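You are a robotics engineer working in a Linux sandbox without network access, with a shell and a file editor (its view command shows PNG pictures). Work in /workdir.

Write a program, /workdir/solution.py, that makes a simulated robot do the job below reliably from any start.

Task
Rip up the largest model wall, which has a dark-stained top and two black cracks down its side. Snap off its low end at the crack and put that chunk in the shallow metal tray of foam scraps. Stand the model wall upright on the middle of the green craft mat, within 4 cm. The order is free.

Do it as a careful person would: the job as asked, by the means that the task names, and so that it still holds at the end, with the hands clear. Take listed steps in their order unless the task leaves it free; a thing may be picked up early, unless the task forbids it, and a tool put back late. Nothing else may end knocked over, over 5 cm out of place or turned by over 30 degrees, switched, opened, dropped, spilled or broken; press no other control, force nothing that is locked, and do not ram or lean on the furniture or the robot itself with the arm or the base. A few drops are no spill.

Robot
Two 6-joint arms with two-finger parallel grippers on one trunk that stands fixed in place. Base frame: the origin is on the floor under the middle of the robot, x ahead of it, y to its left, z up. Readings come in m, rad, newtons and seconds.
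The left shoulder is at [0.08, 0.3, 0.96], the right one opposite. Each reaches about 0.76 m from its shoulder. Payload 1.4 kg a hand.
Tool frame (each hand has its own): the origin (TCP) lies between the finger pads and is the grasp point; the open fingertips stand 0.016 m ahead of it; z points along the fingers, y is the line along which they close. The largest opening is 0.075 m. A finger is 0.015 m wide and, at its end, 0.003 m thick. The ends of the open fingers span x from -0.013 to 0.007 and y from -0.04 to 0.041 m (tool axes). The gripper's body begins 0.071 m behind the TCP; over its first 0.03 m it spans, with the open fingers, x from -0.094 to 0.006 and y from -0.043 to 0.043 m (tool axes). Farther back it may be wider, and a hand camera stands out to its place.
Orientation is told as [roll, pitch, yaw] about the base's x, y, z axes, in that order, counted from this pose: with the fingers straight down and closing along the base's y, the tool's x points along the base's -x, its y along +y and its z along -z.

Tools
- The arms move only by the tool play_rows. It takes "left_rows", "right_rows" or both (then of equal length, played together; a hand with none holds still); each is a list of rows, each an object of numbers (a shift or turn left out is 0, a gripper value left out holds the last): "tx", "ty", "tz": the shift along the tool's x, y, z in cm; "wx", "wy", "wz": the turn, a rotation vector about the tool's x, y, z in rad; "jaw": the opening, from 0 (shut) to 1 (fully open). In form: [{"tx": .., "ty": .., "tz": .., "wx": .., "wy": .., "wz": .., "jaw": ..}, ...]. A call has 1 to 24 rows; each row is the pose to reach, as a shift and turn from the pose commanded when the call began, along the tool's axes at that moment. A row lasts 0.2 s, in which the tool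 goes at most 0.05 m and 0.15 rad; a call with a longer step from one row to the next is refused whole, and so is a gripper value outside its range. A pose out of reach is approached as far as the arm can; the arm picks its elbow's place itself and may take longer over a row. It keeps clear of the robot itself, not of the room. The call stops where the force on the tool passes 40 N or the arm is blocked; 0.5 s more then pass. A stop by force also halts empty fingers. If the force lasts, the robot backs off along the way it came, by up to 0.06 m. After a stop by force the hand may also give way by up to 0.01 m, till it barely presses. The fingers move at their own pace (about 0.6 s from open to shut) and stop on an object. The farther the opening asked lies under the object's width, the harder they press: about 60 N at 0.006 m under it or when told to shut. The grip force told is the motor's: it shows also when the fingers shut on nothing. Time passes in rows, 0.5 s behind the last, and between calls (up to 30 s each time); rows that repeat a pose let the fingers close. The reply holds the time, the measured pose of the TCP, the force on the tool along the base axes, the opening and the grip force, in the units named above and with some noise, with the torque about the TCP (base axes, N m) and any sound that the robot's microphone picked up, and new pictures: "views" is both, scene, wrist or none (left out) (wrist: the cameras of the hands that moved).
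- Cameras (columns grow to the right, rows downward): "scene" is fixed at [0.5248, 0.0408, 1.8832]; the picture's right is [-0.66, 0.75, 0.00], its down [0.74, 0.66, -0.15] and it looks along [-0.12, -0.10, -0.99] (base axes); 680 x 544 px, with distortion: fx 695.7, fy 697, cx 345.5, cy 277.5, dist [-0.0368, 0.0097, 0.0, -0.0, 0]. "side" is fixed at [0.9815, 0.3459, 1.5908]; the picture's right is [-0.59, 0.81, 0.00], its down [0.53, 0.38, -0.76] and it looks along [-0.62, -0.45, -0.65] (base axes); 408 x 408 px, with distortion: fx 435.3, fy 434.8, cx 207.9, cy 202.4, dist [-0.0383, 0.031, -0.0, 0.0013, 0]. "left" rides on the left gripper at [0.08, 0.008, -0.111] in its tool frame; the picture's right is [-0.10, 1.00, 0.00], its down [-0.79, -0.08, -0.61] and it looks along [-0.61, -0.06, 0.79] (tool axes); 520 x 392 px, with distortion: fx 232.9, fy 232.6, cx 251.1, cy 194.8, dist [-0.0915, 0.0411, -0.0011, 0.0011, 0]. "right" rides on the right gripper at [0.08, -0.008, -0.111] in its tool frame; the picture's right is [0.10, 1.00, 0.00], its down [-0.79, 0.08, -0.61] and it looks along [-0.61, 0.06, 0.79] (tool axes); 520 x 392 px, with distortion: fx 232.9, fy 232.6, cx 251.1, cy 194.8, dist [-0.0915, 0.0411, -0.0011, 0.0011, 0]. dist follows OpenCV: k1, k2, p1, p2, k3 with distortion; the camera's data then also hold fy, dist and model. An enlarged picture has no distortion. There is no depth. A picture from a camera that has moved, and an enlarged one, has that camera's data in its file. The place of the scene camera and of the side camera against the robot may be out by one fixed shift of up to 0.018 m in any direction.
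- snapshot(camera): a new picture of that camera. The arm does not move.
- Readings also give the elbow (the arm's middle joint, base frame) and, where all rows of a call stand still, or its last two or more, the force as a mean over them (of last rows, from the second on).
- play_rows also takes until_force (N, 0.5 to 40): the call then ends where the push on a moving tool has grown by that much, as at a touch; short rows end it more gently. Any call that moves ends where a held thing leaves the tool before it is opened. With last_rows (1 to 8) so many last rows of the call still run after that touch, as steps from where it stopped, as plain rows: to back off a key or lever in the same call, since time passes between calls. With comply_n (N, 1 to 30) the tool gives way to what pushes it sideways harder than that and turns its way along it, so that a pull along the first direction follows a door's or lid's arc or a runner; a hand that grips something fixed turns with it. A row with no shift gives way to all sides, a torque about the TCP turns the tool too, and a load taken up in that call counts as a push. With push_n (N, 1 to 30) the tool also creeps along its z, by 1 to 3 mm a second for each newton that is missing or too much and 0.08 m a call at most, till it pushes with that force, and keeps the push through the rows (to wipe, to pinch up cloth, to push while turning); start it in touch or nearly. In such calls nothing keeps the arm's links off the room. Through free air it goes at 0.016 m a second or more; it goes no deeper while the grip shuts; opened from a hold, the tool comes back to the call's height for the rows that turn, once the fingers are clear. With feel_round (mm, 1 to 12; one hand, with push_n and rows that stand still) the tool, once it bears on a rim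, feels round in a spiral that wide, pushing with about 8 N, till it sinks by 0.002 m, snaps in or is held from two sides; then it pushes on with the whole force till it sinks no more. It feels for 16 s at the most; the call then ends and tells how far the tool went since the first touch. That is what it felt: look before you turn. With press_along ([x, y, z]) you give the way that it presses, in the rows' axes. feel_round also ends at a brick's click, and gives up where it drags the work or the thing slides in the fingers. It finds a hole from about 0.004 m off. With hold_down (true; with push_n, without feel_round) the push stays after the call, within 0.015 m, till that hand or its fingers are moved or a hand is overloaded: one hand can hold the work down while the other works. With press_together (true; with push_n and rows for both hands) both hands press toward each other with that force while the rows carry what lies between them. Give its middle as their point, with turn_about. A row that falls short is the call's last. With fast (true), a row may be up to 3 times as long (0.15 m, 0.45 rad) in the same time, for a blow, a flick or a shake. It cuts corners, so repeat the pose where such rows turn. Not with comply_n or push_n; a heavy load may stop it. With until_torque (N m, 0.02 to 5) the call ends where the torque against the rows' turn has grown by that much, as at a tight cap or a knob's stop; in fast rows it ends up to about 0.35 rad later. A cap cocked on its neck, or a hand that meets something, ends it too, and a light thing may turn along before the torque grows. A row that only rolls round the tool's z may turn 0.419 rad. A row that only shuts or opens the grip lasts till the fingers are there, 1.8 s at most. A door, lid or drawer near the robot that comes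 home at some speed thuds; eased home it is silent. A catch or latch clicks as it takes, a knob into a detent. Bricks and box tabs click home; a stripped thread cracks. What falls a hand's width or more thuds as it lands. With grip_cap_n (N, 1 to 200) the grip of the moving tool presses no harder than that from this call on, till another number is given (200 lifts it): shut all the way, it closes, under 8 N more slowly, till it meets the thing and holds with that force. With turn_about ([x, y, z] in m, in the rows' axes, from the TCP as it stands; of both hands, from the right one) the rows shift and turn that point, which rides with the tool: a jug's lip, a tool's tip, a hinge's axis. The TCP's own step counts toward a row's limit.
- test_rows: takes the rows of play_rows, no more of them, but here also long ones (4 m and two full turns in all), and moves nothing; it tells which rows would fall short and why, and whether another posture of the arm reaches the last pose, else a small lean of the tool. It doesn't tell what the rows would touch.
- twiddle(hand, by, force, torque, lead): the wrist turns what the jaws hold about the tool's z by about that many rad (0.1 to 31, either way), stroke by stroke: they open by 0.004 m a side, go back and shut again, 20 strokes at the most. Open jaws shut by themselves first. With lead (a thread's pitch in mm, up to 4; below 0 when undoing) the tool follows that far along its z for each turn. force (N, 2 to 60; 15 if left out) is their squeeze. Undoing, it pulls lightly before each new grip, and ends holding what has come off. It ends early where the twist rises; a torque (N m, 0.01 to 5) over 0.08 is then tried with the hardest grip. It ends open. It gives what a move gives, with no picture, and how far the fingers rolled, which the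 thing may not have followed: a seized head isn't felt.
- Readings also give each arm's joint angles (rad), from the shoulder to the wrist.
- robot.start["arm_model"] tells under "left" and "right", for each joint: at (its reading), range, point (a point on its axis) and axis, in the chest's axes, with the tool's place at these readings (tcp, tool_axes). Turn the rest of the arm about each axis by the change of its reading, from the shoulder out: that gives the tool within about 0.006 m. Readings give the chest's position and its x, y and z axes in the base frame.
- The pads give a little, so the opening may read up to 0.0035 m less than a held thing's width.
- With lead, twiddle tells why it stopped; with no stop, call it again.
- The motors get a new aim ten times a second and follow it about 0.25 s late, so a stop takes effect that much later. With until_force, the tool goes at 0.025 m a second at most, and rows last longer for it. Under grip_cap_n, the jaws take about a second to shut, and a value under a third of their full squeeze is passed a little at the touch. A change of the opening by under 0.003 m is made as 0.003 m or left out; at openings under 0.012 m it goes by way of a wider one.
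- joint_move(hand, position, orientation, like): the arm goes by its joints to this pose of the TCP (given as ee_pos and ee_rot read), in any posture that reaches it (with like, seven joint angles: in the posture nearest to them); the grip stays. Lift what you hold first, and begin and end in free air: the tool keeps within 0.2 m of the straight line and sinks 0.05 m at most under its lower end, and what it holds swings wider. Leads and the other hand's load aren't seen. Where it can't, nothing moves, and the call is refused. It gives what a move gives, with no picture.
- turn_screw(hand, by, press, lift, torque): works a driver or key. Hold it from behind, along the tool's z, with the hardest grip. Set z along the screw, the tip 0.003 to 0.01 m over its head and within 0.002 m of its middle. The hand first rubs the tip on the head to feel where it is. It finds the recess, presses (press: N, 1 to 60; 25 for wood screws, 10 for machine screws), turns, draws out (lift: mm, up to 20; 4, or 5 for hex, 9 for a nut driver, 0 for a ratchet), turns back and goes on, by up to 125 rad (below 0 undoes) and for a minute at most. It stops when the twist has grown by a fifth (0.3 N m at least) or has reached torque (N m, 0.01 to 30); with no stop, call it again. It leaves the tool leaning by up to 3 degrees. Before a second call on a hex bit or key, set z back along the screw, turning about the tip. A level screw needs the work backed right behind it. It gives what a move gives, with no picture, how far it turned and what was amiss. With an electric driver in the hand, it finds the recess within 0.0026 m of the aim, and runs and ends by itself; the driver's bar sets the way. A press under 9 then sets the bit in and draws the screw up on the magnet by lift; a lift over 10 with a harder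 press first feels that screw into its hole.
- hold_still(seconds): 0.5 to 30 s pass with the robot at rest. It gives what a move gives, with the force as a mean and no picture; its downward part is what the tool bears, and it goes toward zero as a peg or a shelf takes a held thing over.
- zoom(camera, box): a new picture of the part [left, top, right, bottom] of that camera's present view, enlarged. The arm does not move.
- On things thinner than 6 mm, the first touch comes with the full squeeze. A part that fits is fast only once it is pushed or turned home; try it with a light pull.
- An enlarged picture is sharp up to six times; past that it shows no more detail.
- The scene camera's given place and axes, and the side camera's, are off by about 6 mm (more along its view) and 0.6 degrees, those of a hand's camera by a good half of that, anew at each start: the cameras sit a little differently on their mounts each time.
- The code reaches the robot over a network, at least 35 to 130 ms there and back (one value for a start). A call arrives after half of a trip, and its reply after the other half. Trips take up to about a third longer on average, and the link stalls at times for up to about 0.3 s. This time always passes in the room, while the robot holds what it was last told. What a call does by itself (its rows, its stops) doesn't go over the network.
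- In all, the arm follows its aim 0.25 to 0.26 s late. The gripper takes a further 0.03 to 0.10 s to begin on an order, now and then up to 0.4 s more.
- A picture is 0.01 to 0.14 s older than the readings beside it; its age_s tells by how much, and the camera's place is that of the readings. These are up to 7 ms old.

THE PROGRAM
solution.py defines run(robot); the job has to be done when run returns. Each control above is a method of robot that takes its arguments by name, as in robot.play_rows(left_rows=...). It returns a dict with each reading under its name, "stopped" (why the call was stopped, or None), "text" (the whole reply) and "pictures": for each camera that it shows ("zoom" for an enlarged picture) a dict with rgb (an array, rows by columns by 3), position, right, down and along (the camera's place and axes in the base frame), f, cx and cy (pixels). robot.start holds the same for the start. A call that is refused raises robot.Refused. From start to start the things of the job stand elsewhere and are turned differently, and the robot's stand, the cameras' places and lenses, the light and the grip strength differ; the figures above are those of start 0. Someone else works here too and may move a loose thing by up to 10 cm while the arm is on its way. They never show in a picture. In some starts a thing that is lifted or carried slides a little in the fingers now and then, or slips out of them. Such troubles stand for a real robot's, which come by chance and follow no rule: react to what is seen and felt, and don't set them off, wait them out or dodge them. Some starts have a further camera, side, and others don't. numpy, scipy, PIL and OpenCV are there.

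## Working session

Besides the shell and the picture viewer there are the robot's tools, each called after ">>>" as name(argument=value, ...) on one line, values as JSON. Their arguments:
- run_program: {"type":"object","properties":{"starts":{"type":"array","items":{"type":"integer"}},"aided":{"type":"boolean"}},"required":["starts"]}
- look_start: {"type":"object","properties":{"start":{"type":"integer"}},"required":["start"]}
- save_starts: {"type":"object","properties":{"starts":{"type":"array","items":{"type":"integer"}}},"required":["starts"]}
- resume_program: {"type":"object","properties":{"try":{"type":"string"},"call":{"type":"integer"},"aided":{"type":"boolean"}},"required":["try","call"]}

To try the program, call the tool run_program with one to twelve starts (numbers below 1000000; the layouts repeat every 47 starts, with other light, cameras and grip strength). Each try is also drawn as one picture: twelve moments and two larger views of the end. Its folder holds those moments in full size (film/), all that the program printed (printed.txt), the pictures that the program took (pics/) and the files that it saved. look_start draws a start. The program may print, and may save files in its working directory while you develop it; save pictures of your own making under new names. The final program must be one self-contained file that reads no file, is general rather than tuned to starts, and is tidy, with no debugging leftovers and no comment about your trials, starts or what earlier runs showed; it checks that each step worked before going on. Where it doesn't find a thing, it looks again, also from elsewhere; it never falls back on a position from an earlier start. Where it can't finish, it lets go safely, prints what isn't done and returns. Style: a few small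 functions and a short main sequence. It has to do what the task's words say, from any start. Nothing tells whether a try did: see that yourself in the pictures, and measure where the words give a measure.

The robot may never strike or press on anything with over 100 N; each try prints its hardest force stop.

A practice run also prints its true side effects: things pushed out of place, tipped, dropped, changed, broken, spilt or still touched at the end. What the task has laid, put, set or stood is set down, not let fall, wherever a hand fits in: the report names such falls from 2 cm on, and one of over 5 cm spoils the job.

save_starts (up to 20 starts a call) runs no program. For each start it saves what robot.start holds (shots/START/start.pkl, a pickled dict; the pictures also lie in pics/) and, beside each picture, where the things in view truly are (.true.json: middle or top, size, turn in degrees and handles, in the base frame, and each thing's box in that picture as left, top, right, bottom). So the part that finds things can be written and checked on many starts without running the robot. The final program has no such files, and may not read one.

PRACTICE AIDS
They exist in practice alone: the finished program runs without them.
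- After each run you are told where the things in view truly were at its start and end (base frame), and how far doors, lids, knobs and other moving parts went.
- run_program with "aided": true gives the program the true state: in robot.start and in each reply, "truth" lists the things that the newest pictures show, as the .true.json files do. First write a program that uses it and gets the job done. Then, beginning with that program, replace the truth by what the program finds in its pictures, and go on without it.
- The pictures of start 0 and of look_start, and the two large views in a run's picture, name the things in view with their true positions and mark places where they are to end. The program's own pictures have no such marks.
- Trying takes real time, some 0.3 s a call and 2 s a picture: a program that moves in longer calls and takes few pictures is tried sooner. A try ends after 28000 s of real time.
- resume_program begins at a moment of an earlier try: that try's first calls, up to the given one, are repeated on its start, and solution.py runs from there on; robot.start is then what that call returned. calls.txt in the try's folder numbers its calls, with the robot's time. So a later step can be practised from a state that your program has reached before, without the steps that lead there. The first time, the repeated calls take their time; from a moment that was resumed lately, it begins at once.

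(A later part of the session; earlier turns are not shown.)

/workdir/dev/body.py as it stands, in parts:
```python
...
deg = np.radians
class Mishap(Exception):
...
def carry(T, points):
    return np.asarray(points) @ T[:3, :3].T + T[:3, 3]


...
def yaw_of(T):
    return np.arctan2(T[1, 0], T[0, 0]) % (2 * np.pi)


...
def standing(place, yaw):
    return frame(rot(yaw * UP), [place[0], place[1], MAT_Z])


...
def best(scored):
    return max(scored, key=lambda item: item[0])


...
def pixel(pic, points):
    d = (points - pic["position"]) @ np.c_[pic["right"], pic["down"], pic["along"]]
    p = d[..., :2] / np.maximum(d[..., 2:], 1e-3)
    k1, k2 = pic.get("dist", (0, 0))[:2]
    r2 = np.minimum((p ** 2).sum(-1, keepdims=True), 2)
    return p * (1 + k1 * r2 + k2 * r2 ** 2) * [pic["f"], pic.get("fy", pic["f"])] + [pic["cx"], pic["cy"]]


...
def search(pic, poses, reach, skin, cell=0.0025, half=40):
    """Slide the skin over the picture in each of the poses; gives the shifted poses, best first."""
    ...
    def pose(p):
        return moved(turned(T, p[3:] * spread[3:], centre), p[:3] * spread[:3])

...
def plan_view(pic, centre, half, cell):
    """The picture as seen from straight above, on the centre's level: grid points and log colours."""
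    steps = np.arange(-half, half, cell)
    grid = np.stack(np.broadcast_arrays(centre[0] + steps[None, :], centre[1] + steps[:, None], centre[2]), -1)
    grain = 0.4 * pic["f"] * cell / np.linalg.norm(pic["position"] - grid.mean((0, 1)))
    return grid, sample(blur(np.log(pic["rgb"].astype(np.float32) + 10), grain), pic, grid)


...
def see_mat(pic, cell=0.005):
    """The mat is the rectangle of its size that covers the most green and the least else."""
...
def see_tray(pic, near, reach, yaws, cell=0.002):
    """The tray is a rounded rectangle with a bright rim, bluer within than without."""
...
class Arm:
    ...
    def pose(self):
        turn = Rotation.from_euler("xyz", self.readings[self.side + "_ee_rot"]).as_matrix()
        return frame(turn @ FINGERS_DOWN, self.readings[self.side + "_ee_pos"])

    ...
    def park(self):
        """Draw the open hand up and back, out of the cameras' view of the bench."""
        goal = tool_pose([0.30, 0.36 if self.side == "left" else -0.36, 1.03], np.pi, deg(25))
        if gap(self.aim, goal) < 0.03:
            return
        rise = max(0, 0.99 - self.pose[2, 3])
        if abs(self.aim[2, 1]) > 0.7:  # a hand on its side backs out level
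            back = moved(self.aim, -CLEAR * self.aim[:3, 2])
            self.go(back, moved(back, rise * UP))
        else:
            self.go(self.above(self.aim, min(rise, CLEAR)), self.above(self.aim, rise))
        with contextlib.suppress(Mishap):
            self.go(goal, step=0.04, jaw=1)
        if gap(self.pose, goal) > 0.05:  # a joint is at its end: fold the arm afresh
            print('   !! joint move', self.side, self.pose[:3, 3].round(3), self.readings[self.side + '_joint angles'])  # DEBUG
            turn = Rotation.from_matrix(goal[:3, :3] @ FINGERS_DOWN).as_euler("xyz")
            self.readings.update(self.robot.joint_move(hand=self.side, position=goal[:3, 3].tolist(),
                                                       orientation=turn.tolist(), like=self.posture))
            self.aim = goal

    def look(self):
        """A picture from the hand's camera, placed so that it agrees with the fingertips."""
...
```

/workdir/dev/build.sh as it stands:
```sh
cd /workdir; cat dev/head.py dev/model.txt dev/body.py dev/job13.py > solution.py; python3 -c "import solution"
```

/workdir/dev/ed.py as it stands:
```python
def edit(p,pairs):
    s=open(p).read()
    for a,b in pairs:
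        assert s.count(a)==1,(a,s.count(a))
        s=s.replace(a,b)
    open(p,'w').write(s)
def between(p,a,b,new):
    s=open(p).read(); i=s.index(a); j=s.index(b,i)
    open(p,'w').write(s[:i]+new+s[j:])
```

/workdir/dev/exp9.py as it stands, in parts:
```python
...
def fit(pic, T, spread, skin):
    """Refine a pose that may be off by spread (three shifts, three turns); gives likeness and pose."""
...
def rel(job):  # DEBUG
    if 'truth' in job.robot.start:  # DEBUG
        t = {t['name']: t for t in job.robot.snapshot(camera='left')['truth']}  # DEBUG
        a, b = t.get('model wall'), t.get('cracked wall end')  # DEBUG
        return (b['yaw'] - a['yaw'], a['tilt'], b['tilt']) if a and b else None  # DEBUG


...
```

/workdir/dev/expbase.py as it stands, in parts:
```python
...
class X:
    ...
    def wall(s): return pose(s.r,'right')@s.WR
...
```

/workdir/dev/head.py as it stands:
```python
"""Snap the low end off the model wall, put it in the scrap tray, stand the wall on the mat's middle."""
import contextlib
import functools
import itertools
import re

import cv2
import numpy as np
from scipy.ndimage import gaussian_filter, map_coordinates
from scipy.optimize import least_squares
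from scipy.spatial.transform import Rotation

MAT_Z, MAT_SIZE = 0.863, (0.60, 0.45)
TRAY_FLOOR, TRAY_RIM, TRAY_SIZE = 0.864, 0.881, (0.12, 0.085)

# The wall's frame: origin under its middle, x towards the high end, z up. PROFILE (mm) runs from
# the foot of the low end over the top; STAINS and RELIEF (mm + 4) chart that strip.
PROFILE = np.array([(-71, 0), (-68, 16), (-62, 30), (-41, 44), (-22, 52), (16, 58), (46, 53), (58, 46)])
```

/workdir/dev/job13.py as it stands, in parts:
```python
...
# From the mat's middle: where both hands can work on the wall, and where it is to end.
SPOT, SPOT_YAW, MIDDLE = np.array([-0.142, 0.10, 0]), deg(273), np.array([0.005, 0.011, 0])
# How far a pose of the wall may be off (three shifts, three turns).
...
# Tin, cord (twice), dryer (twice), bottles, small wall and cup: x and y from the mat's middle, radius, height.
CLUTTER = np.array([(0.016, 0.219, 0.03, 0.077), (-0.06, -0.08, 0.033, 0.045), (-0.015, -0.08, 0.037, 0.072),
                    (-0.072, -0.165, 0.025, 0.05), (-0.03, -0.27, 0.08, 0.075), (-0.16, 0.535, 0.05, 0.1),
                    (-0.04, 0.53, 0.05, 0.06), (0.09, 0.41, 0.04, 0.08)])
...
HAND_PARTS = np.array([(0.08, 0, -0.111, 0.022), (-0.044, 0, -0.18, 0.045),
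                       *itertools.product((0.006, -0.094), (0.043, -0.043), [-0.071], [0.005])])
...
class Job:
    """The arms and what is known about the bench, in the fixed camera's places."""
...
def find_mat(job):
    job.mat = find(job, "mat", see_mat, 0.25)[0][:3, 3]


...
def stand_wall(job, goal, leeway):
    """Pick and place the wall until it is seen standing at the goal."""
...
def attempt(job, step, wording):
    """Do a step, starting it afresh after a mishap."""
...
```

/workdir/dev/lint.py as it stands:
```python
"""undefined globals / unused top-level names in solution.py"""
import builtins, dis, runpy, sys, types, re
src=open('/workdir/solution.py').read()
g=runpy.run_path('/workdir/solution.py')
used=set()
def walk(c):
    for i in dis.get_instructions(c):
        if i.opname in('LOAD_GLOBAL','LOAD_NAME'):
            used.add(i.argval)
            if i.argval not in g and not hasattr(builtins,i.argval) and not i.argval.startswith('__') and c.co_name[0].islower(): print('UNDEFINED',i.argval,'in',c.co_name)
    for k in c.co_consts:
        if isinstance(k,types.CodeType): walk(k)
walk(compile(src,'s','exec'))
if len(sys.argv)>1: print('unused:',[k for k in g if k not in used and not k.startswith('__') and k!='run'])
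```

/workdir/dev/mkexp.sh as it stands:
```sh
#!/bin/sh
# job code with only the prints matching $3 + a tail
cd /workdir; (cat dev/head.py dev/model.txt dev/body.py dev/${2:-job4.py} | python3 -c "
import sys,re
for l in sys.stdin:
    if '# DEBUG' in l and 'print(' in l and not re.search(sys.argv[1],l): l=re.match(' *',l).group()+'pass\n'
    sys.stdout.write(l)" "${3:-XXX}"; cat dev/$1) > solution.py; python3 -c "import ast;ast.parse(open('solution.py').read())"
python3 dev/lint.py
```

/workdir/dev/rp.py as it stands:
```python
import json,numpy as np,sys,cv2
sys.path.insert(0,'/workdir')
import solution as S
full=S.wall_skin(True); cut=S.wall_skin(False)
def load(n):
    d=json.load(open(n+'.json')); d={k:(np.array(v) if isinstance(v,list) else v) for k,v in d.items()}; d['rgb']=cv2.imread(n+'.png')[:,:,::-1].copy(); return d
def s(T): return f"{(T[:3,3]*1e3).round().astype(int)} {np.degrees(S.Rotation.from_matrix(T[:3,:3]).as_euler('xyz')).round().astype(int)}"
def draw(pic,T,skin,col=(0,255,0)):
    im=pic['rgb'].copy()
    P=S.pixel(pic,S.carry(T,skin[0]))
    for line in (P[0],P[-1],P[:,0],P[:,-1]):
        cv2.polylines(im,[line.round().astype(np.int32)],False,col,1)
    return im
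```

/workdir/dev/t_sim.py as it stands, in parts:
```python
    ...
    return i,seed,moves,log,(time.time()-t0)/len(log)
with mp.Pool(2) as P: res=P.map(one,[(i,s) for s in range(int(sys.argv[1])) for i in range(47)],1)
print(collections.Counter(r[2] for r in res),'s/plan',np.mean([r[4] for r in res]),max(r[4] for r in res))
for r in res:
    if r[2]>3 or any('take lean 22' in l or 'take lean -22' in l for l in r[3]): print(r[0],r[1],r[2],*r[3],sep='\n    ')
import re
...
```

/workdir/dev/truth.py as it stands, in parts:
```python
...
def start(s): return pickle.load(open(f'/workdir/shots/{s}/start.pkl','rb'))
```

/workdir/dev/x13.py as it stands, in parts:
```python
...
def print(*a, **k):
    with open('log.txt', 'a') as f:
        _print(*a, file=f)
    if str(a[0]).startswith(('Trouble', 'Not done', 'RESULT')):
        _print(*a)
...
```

View /workdir/dev/tmp.png

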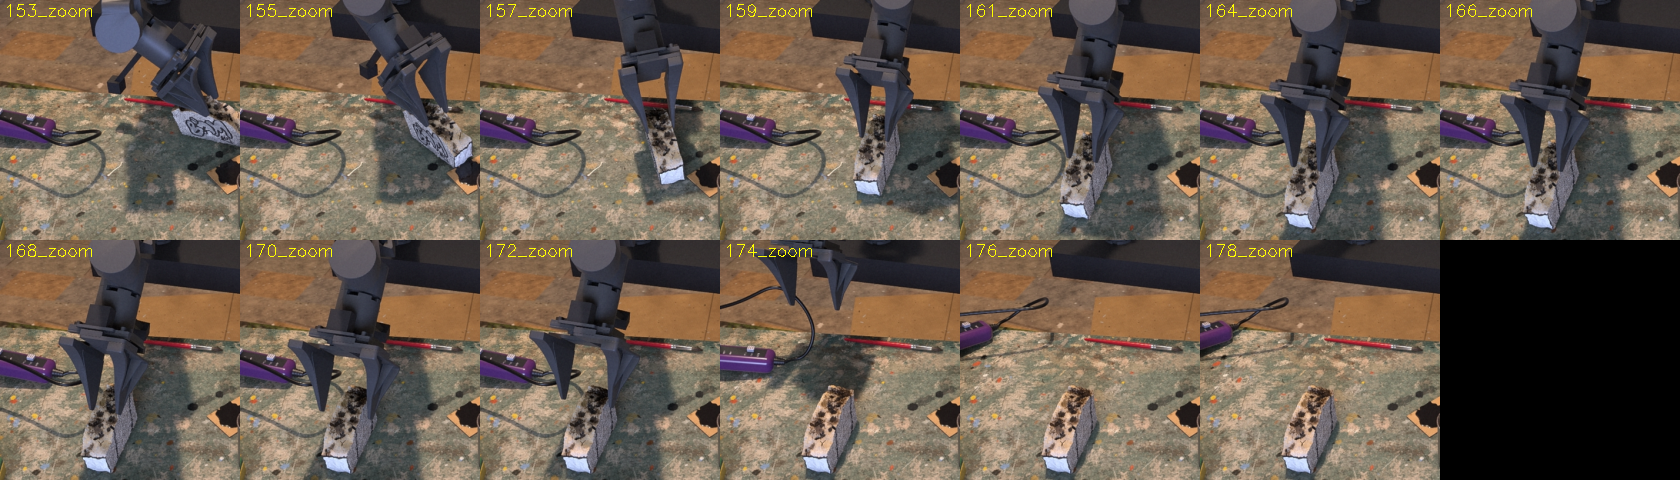

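```bash
cd /workdir
python3 - <<'E'
import json,glob,numpy as np,collections
R=collections.Counter()
for i in range(60):
    t=json.load(open(glob.glob(f'shots/{i}/pics/*scene.true.json')[0])); th=t if isinstance(t,list) else t.get('things',t)
    tr=[o for o in th if o['name']=='scrap tray'][0]; a=np.radians(tr['yaw']); M=np.array([[np.cos(a),-np.sin(a)],[np.sin(a),np.cos(a)]])
    for o in th:
        if o['name']=='foam offcut':
            p=(np.array(o['centre'][:2])-tr['centre'][:2])@M
            R[(tuple((p*500).round().astype(int)*2),round(o['yaw']-tr['yaw'])%180,tuple(o['size']))]+=1
    R[('yaw',round(tr['yaw']/10)*10)]+=1
for k,v in sorted(R.items(),key=str): print(str(k).replace('np.int64',''),v)
E
cat > dev/t_tr.py <<'E'
import sys; sys.path.insert(0,'/workdir/dev')
from rp import *
import glob
T=[]
for d in sorted(glob.glob('runs/075*')):
    fs=sorted(glob.glob(f'{d}/pics/*scene.png'))
    pic=load(fs[1][:-4]); m=S.see_mat(pic)[1][:3,3]
    sc,tr=S.see_tray(pic,np.r_[m[:2]+[-0.05,0.39],S.TRAY_RIM],0.2,np.radians(np.arange(0,180,4)))
    for f in (fs[1],fs[-1]):
        v=S.plan_view(load(f[:-4]),tr[:3,3]-[0,0,0.008],0.075,0.0006)[1]
        T.append(np.clip(np.exp(np.nan_to_num(v))-10,0,255).astype(np.uint8)[:250,:250])
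cv2.imwrite('dev/tmp.png',np.vstack([np.hstack(T[i:i+6]) for i in range(0,24,6)])[:,:,::-1])
E
sh dev/build.sh; python3 dev/t_tr.py
```

```text
('yaw', -10) 4
('yaw', -170) 3
('yaw', -180) 6
('yaw', -20) 3
('yaw', -30) 1
('yaw', -80) 5
('yaw', -90) 4
('yaw', 0) 3
('yaw', 10) 8
('yaw', 150) 1
('yaw', 160) 3
('yaw', 170) 4
('yaw', 180) 6
('yaw', 20) 3
('yaw', 40) 2
('yaw', 80) 3
('yaw', 90) 1
(((-112), (-124)), 135, (0.008, 0.004, 0.003)) 1
(((-118), (180)), 51, (0.008, 0.004, 0.003)) 1
(((-144), (-88)), 133, (0.008, 0.004, 0.003)) 1
(((-158), (-96)), 129, (0.008, 0.004, 0.003)) 1
(((-30), (-20)), 90, (0.022, 0.014, 0.011)) 39
(((-36), (10)), 90, (0.019, 0.017, 0.011)) 28
(((-36), (10)), 91, (0.019, 0.017, 0.011)) 5
(((-58), (-152)), 162, (0.008, 0.004, 0.003)) 2
(((-74), (-110)), 151, (0.008, 0.004, 0.003)) 2
(((38), (122)), 134, (0.008, 0.004, 0.003)) 1
(((40), (-10)), 90, (0.021, 0.016, 0.011)) 26
(((40), (-12)), 90, (0.021, 0.016, 0.011)) 11
(((90), (98)), 140, (0.008, 0.004, 0.003)) 1
```

View /workdir/dev/tmp.png

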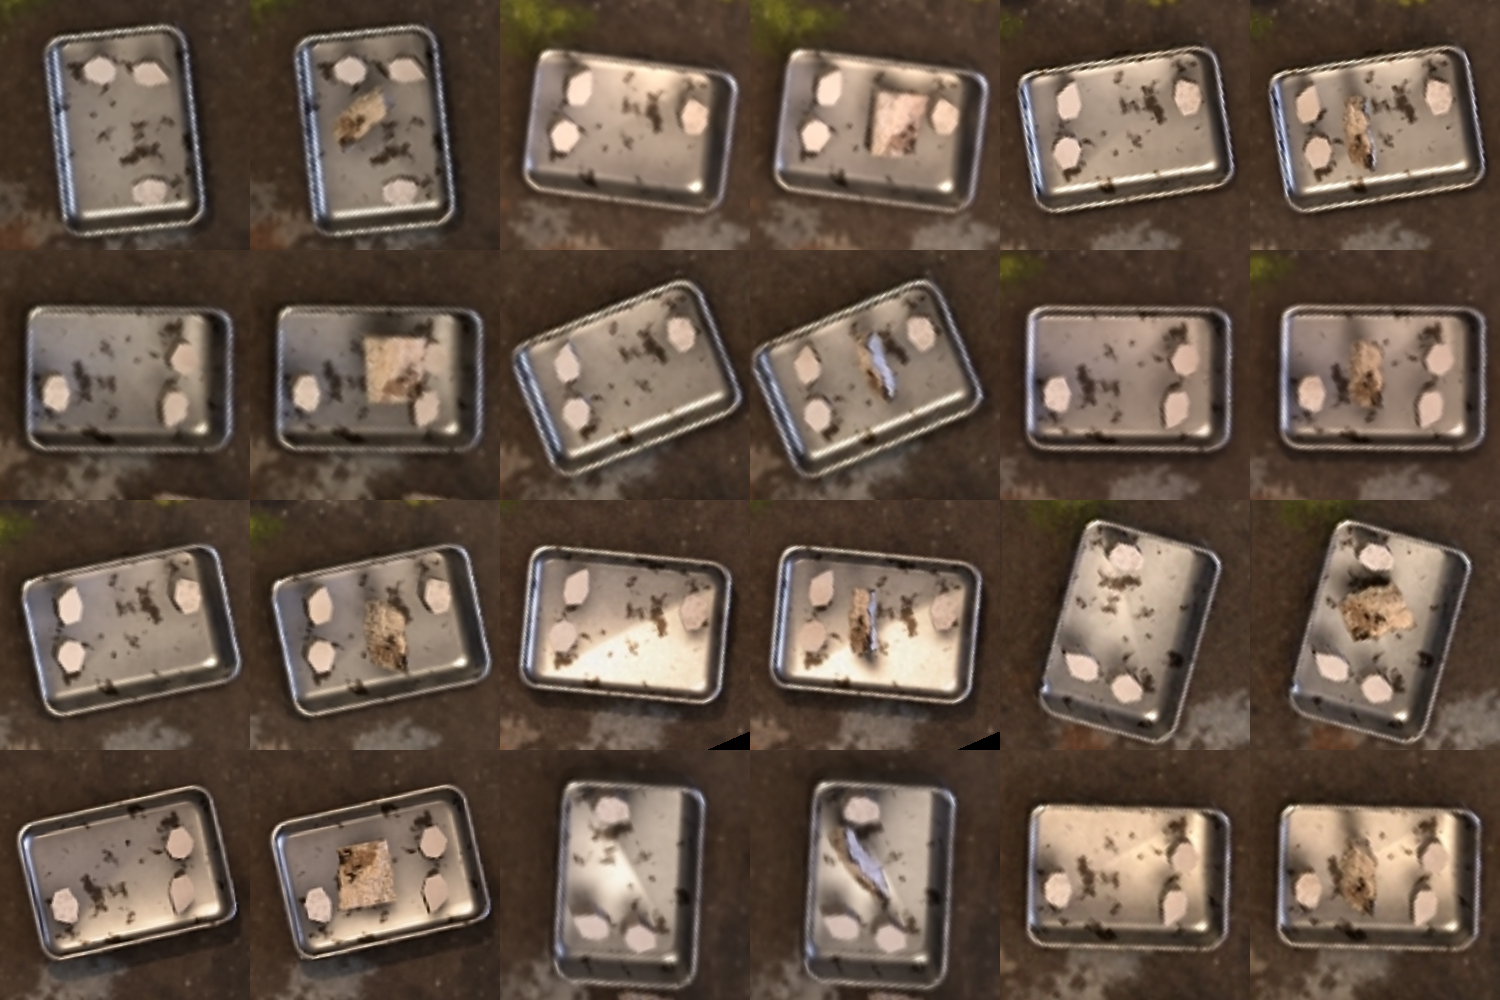

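```bash
cd /workdir && python3 - <<'E'
import sys; sys.path.insert(0,'dev')
from ed import *
edit('dev/body.py',[("rise = max(0, 0.99 - self.pose[2, 3])","rise = np.clip(1.04 - self.aim[2, 3], 0, 0.12)  # a stretched arm reads higher than it is")])
edit('dev/job13.py',[("(-0.06, -0.08, 0.033, 0.045), (-0.015, -0.08, 0.037, 0.072),","(-0.052, -0.072, 0.022, 0.04), (-0.018, -0.076, 0.022, 0.06),")])
E
sh dev/build.sh; python3 dev/t_one.py 36 40 | cut -c1-330; sed -i 's/for s in range(int(sys.argv\[1\])) for i in range(47)/for s in range(int(sys.argv[1])) for i in (map(int,sys.argv[2:]) if sys.argv[2:] else range(47))/' dev/t_sim.py; sed -i 's/if r\[2\]>3 or/if sys.argv[2:] or r[2]>3 or/' dev/t_sim.py; python3 dev/t_sim.py 3 36 40 27 7
```

```text
36 [ 0.612 -0.154  0.863] [641 -97 863] [   0    0 -109] [0.029 0.057 0.   ]
  right 0 30 (0, -22, (0.013), 2, (0.42), [(0.12), -1.0]) (10, -22, (0.013), 2, (0.36), [-1.0, -1.0]) (-10, -22, (0.013), 2, (0.43), [(0.1), -1.0]) (18, -22, (0.013), 2, (0.26), [-1.0, -1.0]) (-18, -22, (0.018), 2, (0.39), [(-0.07), -1.0]) 5
  right 0 45 (0, -7, (-0.017), 2, (0.18), [-1.0, -1.0]) (0, -14, (-0.018), 2, (0.55), [(0.32), (0.23)]) (0, -22, (-0.019), 2, (0.8), [(0.66), (0.61)]) (10, -14, (-0.018), 2, (0.27), [-1.0, -1.0]) (10, -22, (-0.019), 2, (0.67), [(0.48), (0.42)]) (-10, 0, (-0.017), 2, (0.12), [-1.0, -1.0]) 14
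  right 0 55 (0, 0, (-0.041), 2, (0.27), [-1.0, -1.0]) (0, -7, (-0.041), 2, (0.57), [(0.38), (0.3)]) (0, -14, (-0.041), 2, (0.77), [(0.64), (0.59)]) (0, -22, (-0.041), 2, (0.91), [(0.84), (0.81)]) (10, -14, (-0.019), 2, (0.5), [(0.29), (0.2)]) (10, -22, (-0.018), 2, (0.76), [(0.64), (0.59)]) 20
40 [ 0.612 -0.204  0.863] [ 636 -170  863] [  0   0 -94] [0.024 0.034 0.   ]
  right 0 15 (0, -22, (0.041), 2, (0.32), [-1.0, -1.0]) (10, -22, (0.041), 2, (0.32), [-1.0, -1.0]) (-10, -22, (0.041), 2, (0.26), [-1.0, -1.0]) (18, -22, (0.041), 2, (0.29), [-1.0, -1.0]) (-18, -22, (0.041), 2, (0.15), [-1.0, -1.0]) 5
  right 0 30 (0, -22, (0.013), 2, (0.54), [(0.3), (0.2)]) (10, -22, (0.013), 2, (0.37), [-1.0, -1.0]) (-10, -14, (0.015), 2, (0.18), [-1.0, -1.0]) (-10, -22, (0.013), 2, (0.64), [(0.44), (0.36)]) (-18, -14, (0.015), 2, (0.31), [-1.0, -1.0]) (-18, -22, (0.013), 2, (0.68), [(0.5), (0.42)]) 6
  right 0 45 (0, -14, (-0.004), 2, (0.15), [-1.0, -1.0]) (0, -22, (-0.006), 2, (0.63), [(0.45), (0.39)]) (10, -22, (0.012), 2, (0.26), [-1.0, -1.0]) (-10, -14, (-0.018), 2, (0.55), [(0.33), (0.24)]) (-10, -22, (-0.019), 2, (0.84), [(0.7), (0.66)]) (-18, -7, (-0.017), 2, (0.46), [(0.17), (-0.03)]) 8
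  right 0 55 (0, -14, (0.001), 2, (0.25), [-1.0, -1.0]) (0, -22, (0.001), 2, (0.62), [(0.49), (0.44)]) (-10, -7, (-0.015), 2, (0.42), [(0.16), -1.0]) (-10, -14, (-0.015), 2, (0.69), [(0.54), (0.48)]) (-10, -22, (-0.015), 2, (0.74), [(0.74), (0.74)]) (-18, 0, (-0.02), 2, (0.47), [(0.21), (0.09)]) 9
  right 3.141592653589793 15 (10, 22, (0.043), 0, (0.22), [-1.0, -1.0]) (18, 22, (0.048), 2, (0.31), [-1.0, -1.0]) 2
  right 3.141592653589793 30 (18, 22, (0.034), 0, (0.23), [-1.0, -1.0]) 1
Counter({2: 10, 99: 2}) s/plan 3.9880509740776486 6.275889873504639
36
    0
    2
    right [ 0 30] -4.62 take lean -22 askew 0 put lean 0 heading 273
    right [ 0 45] -0.02 take lean 0 askew 0 put lean 0 heading 180
40
    0
    2
    right [ 0 30] -4.62 take lean -22 askew 0 put lean 0 heading 273
    right [ 0 30] -0.01 take lean 0 askew 0 put lean 0 heading 180
27
    0
    2
    right [ 0 30] -0.71 take lean 0 askew -10 put lean 0 heading 273 (dropped)
    right [ 0 30] -2.44 take lean -7 askew -18 put lean 0 heading 273
    right [ 0 30] -0.01 take lean 0 askew 0 put lean 0 heading 180
7
    0
    2
    right [ 0 45] -0.02 take lean 0 askew 0 put lean 0 heading 273
    right [ 0 45] -0.02 take lean 0 askew 0 put lean 0 heading 180
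36
    1
    99
    right [ 0 30] -4.62 take lean -22 askew 0 put lean 0 heading 273 (dropped)
    the wall is out of reach
40
    1
    2
    right [ 0 30] -4.62 take lean -22 askew 0 put lean 0 heading 273
    right [ 0 30] -0.01 take lean 0 askew 0 put lean 0 heading 180
27
    1
    2
    right [ 0 30] -0.71 take lean 0 askew -10 put lean 0 heading 273
    right [ 0 30] -0.01 take lean 0 askew 0 put lean 0 heading 180
7
    1
    2
    right [ 0 45] -0.02 take lean 0 askew 0 put lean 0 heading 273
    right [ 0 45] -0.02 take lean 0 askew 0 put lean 0 heading 180
36
    2
    99
    right [ 0 30] -4.62 take lean -22 askew 0 put lean 0 heading 273 (dropped)
    the wall is out of reach
40
    2
    2
    right [ 0 30] -4.62 take lean -22 askew 0 put lean 0 heading 273 (dropped)
    right [ 0 30] -5.19 take lean -22 askew -9 put lean 0 heading 273
    right [ 0 45] -0.02 take lean 0 askew 0 put lean 0 heading 180
27
    2
    2
    right [ 0 30] -0.71 take lean 0 askew -10 put lean 0 heading 273 (dropped)
    right [ 0 30] -2.44 take lean -7 askew -18 put lean 0 heading 273
    right [ 0 30] -0.01 take lean 0 askew 0 put lean 0 heading 180
7
    2
    2
    right [ 0 45] -0.02 take lean 0 askew 0 put lean 0 heading 273
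    right [ 0 45] -0.72 take lean 0 askew -10 put lean 0 heading 180
Counter({('0', '0', '0'): 12, ('22', '0', '0'): 3, ('7', '18', '0'): 2, ('0', '10', '0'): 2, ('22', '9', '0'): 1})
```

```bash
cd /workdir && cat > dev/x14.py <<'E'

_print = print
def print(*a, **k):
    with open('log.txt', 'a') as f:
        _print(*a, file=f)
    if str(a[0]).startswith(('Trouble', 'Not done', 'RESULT', 'plan')):
        _print(*a)
CLUTTER[1:3, 3] = 0.028
def watch(job, arm, tag):
    for cam in ('scene', 'side'):
        if cam in arm.robot.start['pictures']:
            u, v = pixel(arm.robot.start['pictures'][cam], job.mat + [-0.02, -0.04, 0.06])
            r = 110 if cam == 'scene' else 80
            H, W = arm.robot.start['pictures'][cam]['rgb'].shape[:2]
            arm.robot.zoom(camera=cam, box=[int(max(0, u - r)), int(max(0, v - r)), int(min(W, u + r)), int(min(H, v + r))])
    print(tag, 'camera', (1e3 * (carry(arm.pose, HAND_PARTS[0, :3]) - job.mat - arm.offset)).round())
_grip = grip_wall
def grip_wall(job, arm, hand):
    watch(job, arm, 'over')
    _grip(job, arm, hand)
    watch(job, arm, 'RESULT grip')
def run(robot):
    job = Job(robot)
    find_mat(job)
    for arm in job.arms:
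        arm.look()
    attempt(job, lambda job: stand_wall(job, standing(job.mat + SPOT, SPOT_YAW), deg(12)), 'spot')
E
sh dev/mkexp.sh x14.py job13.py '.'
```

```text
(no output)
```

>>> run_program(starts=[130,134])

```text
start 130: the program ran to its end; ended at 75 s after 54 calls; force stops 0; side effects: none; picture: runs/082_start130/film.png
truly, at the start (base frame, m): cracked wall end middle [0.663, -0.036, 0.88], turned -109.0 degrees; scrap tray middle [0.549, 0.236, 0.871], turned -176.0 degrees; model wall middle [0.641, -0.097, 0.895], turned -109.0 degrees; middle of the craft mat top [0.612, -0.154, 0.863], turned 90.0 degrees; dryer heat switch middle [0.531, -0.324, 0.902], slid to 0.01 (shut 0.0, open 0.02); black paint bottle middle [0.45, 0.35, 0.909], turned 65.0 degrees; dryer speed switch middle [0.537, -0.376, 0.91], slid to 0.0 (shut 0.0, open 0.02); lid middle [0.45, 0.35, 0.953], turned 65.0 degrees; red paint brush middle [0.409, -0.132, 0.867], turned 91.0 degrees; white paint bottle middle [0.458, 0.408, 0.909], turned 77.0 degrees; lid middle [0.458, 0.408, 0.953], turned 77.0 degrees; foam offcut middle [0.509, 0.244, 0.869], turned 94.0 degrees; hair dryer middle [0.587, -0.369, 0.9], turned 6.0 degrees; grey paint bottle middle [0.45, 0.466, 0.909], turned 89.0 degrees; lid middle [0.45, 0.466, 0.953], turned 89.0 degrees; craft mat middle [0.612, -0.154, 0.861], turned 90.0 degrees
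truly, at the end (base frame, m): cracked wall end middle [0.47, 0.008, 0.88], turned -87.0 degrees; scrap tray middle [0.549, 0.236, 0.871], turned -176.0 degrees; model wall middle [0.474, -0.057, 0.895], turned -87.0 degrees; middle of the craft mat top [0.612, -0.154, 0.863], turned 90.0 degrees; lid middle [0.45, 0.35, 0.953], turned 65.0 degrees; lid middle [0.458, 0.408, 0.953], turned 77.0 degrees; black paint bottle middle [0.45, 0.35, 0.909], turned 65.0 degrees; lid middle [0.45, 0.466, 0.953], turned 89.0 degrees; white paint bottle middle [0.458, 0.408, 0.909], turned 77.0 degrees; grey paint bottle middle [0.45, 0.466, 0.909], turned 89.0 degrees; lid middle [0.458, 0.524, 0.953], turned 101.0 degrees; umber paint bottle middle [0.458, 0.524, 0.909], turned 101.0 degrees; dryer speed switch middle [0.537, -0.376, 0.91], slid to 0.0 (shut 0.0, open 0.02); dryer heat switch middle [0.531, -0.324, 0.902], slid to 0.01 (shut 0.0, open 0.02); lid middle [0.45, 0.582, 0.953], turned 113.0 degrees; foam offcut middle [0.509, 0.244, 0.869], turned 94.0 degrees
truly, parts that move: dryer heat switch slides from 0 (shut) to 20 (open) mm: 10 at the start, 10 to 10 on the way, 10 at the end; dryer speed switch slides from 0 (shut) to 20 (open) mm: 0 at the start, 0 to 0 on the way, 0 at the end
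plan right [ 0 45] -1.27 take lean -0 askew -18 put lean 0 heading 273
plan right [ 0 45] -2.45 take lean -7 askew -18 put lean 0 heading 273
RESULT grip camera [-59. -51.  61.]

start 134: the program ran to its end; ended at 63 s after 46 calls; force stops 0; side effects: none; picture: runs/082_start134/film.png
truly, at the start (base frame, m): cracked wall end middle [0.64, -0.106, 0.88], turned -94.0 degrees; scrap tray middle [0.536, 0.197, 0.871], turned -168.0 degrees; model wall middle [0.636, -0.17, 0.895], turned -94.0 degrees; middle of the craft mat top [0.612, -0.204, 0.863], turned 90.0 degrees; red paint brush middle [0.409, -0.182, 0.867], turned 91.0 degrees; black paint bottle middle [0.45, 0.3, 0.909], turned 65.0 degrees; dryer heat switch middle [0.531, -0.374, 0.902], slid to 0.01 (shut 0.0, open 0.02); lid middle [0.45, 0.3, 0.953], turned 65.0 degrees; white paint bottle middle [0.458, 0.358, 0.909], turned 77.0 degrees; lid middle [0.458, 0.358, 0.953], turned 77.0 degrees; grey paint bottle middle [0.45, 0.416, 0.909], turned 89.0 degrees; dryer speed switch middle [0.537, -0.426, 0.91], slid to 0.0 (shut 0.0, open 0.02); lid middle [0.45, 0.416, 0.953], turned 89.0 degrees; foam offcut middle [0.495, 0.199, 0.869], turned 102.0 degrees; umber paint bottle middle [0.458, 0.474, 0.909], turned 101.0 degrees; craft mat middle [0.612, -0.204, 0.861], turned 90.0 degrees
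truly, at the end (base frame, m): cracked wall end middle [0.461, -0.033, 0.88], turned -84.0 degrees; scrap tray middle [0.536, 0.197, 0.871], turned -168.0 degrees; model wall middle [0.468, -0.097, 0.895], turned -84.0 degrees; middle of the craft mat top [0.612, -0.204, 0.863], turned 90.0 degrees; lid middle [0.458, 0.358, 0.953], turned 77.0 degrees; lid middle [0.45, 0.3, 0.953], turned 65.0 degrees; lid middle [0.45, 0.416, 0.953], turned 89.0 degrees; white paint bottle middle [0.458, 0.358, 0.909], turned 77.0 degrees; black paint bottle middle [0.45, 0.3, 0.909], turned 65.0 degrees; grey paint bottle middle [0.45, 0.416, 0.909], turned 89.0 degrees; lid middle [0.458, 0.474, 0.953], turned 101.0 degrees; umber paint bottle middle [0.458, 0.474, 0.909], turned 101.0 degrees; lid middle [0.45, 0.532, 0.953], turned 113.0 degrees; ochre paint bottle middle [0.45, 0.532, 0.909], turned 113.0 degrees; dryer heat switch middle [0.531, -0.374, 0.902], slid to 0.01 (shut 0.0, open 0.02); red paint brush middle [0.409, -0.182, 0.867], turned 91.0 degrees
truly, parts that move: dryer heat switch slides from 0 (shut) to 20 (open) mm: 10 at the start, 10 to 10 on the way, 10 at the end; dryer speed switch slides from 0 (shut) to 20 (open) mm: 0 at the start, 0 to 0 on the way, 0 at the end
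plan right [ 0 45] -1.95 take lean -7 askew -18 put lean 0 heading 273
RESULT grip camera [ -24. -105.   62.]
```

```bash
cd /workdir && python3 - <<'E'
import sys; sys.path.insert(0,'dev')
from ed import *
between('dev/job13.py',"# Tin, cord","# The hand's camera, its wrist","""# Tin, cord and its crest, dryer and its handle, bottles, small wall, cup: x, y from the mat's middle, radius, height.
CLUTTER = np.array([(0.016, 0.219, 0.03, 0.077), (-0.04, -0.09, 0.05, 0.028), (-0.005, -0.068, 0.003, 0.06),
                    (-0.03, -0.27, 0.08, 0.075), (-0.072, -0.165, 0.025, 0.05), (-0.16, 0.535, 0.05, 0.1),
                    (-0.04, 0.53, 0.05, 0.06), (0.09, 0.41, 0.04, 0.08)])
""")
E
sh dev/build.sh; python3 dev/t_sim.py 6 36 40 27 | tr '\n' ' ' | sed 's/ \+/ /g; s/take lean//g; s/put lean/p/g; s/heading/h/g; s/right \[ 0/[/g; s/ \(36\|40\|27\) \([0-5]\) /\n\1 \2 /g'
```

```text
Counter({2: 18}) s/plan 5.025329364670648 6.098366022109985
36 0 2 [ 45] -1.27  0 askew -18 p 0 h 273 [ 45] -0.02  0 askew 0 p 0 h 180
40 0 2 [ 45] -1.95  -7 askew -18 p 0 h 273 [ 30] -0.01  0 askew 0 p 0 h 180
27 0 2 [ 45] -0.02  0 askew 0 p 0 h 273 [ 30] -0.01  0 askew 0 p 0 h 180
36 1 2 [ 45] -1.27  0 askew -18 p 0 h 273 (dropped) [ 45] -2.45  -7 askew -18 p 0 h 273 [ 45] -0.02  0 askew 0 p 0 h 180
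40 1 2 [ 45] -1.95  -7 askew -18 p 0 h 273 [ 30] -0.01  0 askew 0 p 0 h 180
27 1 2 [ 45] -0.02  0 askew 0 p 0 h 273 [ 30] -0.01  0 askew 0 p 0 h 180
36 2 2 [ 45] -1.27  0 askew -18 p 0 h 273 (dropped) [ 45] -3.53  -14 askew -10 p 0 h 273 [ 45] -0.02  0 askew 0 p 0 h 180
40 2 2 [ 45] -1.95  -7 askew -18 p 0 h 273 (dropped) [ 45] -3.71  -14 askew -17 p 0 h 273 [ 45] -0.02  0 askew 0 p 0 h 180
27 2 2 [ 45] -0.02  0 askew 0 p 0 h 273 [ 30] -0.01  0 askew 0 p 0 h 180
36 3 2 [ 45] -1.27  0 askew -18 p 0 h 273 (dropped) [ 45] -2.45  -7 askew -18 p 0 h 273 [ 45] -0.02  0 askew 0 p 0 h 180
40 3 2 [ 45] -1.95  -7 askew -18 p 0 h 273 (dropped) [ 45] -3.71  -14 askew -17 p 0 h 273 [ 45] -0.02  0 askew 0 p 0 h 180
27 3 2 [ 45] -0.02  0 askew 0 p 0 h 273 [ 30] -0.01  0 askew 0 p 0 h 180
36 4 2 [ 45] -1.27  0 askew -18 p 0 h 273 (dropped) [ 45] -2.45  -7 askew -18 p 0 h 273 [ 45] -0.02  0 askew 0 p 0 h 180
40 4 2 [ 45] -1.95  -7 askew -18 p 0 h 273 [ 30] -0.01  0 askew 0 p 0 h 180
27 4 2 [ 45] -0.02  0 askew 0 p 0 h 273 [ 30] -0.01  0 askew 0 p 0 h 180
36 5 2 [ 45] -1.27  0 askew -18 p 0 h 273 (dropped) [ 45] -2.45  -7 askew -18 p 0 h 273 [ 45] -0.02  0 askew 0 p 0 h 180
40 5 2 [ 45] -1.95  -7 askew -18 p 0 h 273 [ 45] -0.02  0 askew 0 p 0 h 180
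27 5 2 [ 45] -0.02  0 askew 0 p 0 h 273 [ 30] -0.01  0 askew 0 p 0 h 180 Counter({('0', '0', '0'): 24, ('7', '18', '0'): 8, ('14', '17', '0'): 2, ('0', '18', '0'): 1, ('14', '10', '0'): 1}) 
```

```bash
cd /workdir && cat > dev/t_rel.py <<'E'
import os; os.environ['OMP_NUM_THREADS']='1'
import sys; sys.path.insert(0,'/workdir/dev')
from rp import *
import glob,multiprocessing as mp,pickle
def one(i):
    f=glob.glob(f'shots/{i}/pics/*scene.png')[0][:-4]; pic=load(f)
    t=json.load(open(f+'.true.json')); th=t if isinstance(t,list) else t.get('things',t)
    for o in th:
        if 'middle of' in o['name']: mat=np.r_[(o.get('top') or o.get('middle'))[:2],.863]
        if o['name']=='model wall': wall=S.standing(o['centre'],np.radians(o['yaw']))
    sc,M=S.see_mat(pic); m=M[:3,3]
    a,W=S.best(S.fit(pic,T,S.ON_MAT,full) for T in S.search(pic,[wall],0.03,full))
    return i,sc,a,*((m-mat)[:2]*1e3),*((W[:3,3]-wall[:3,3])[:2]*1e3),np.degrees(S.yaw_of(M))
with mp.Pool(2) as P: R=np.array(P.map(one,range(60),1))
pickle.dump(R,open('dev/rel.pkl','wb'))
R=R[R[:,2]>0.8]; E=R[:,5:7]-R[:,3:5]
print(len(R),'mat err',R[:,3:5].mean(0),R[:,3:5].std(0),'wall err',R[:,5:7].mean(0),R[:,5:7].std(0))
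print('rel',E.mean(0),E.std(0),np.sort(np.linalg.norm(E-E.mean(0),axis=1)).round())
for r,e in zip(R,E):
    if np.linalg.norm(e-E.mean(0))>7: print(r.round(2),e.round())
E
python3 dev/t_rel.py
```

```text
60 mat err [-0.66666667  3.91666667] [10.11873949 10.34777217] wall err [1.55398596 0.09339312] [ 9.39572758 10.30794811]
rel [ 2.22065263 -3.82327354] [2.68561721 2.05258182] [1. 1. 1. 1. 1. 1. 1. 1. 1. 1. 1. 1. 2. 2. 2. 2. 2. 2. 2. 2. 2. 2. 2. 2.
 3. 3. 3. 3. 3. 3. 3. 3. 3. 3. 3. 3. 4. 4. 4. 4. 4. 4. 4. 4. 4. 4. 4. 4.
 4. 5. 5. 5. 5. 5. 5. 5. 5. 5. 6. 7.]
```

```bash
cd /workdir && sed -i 's/np.array(\[0.005, 0.011, 0\])/np.array([0.003, 0.007, 0])/' dev/job13.py && sh dev/mkexp.sh log.py job13.py '.'
```

```text
(no output)
```

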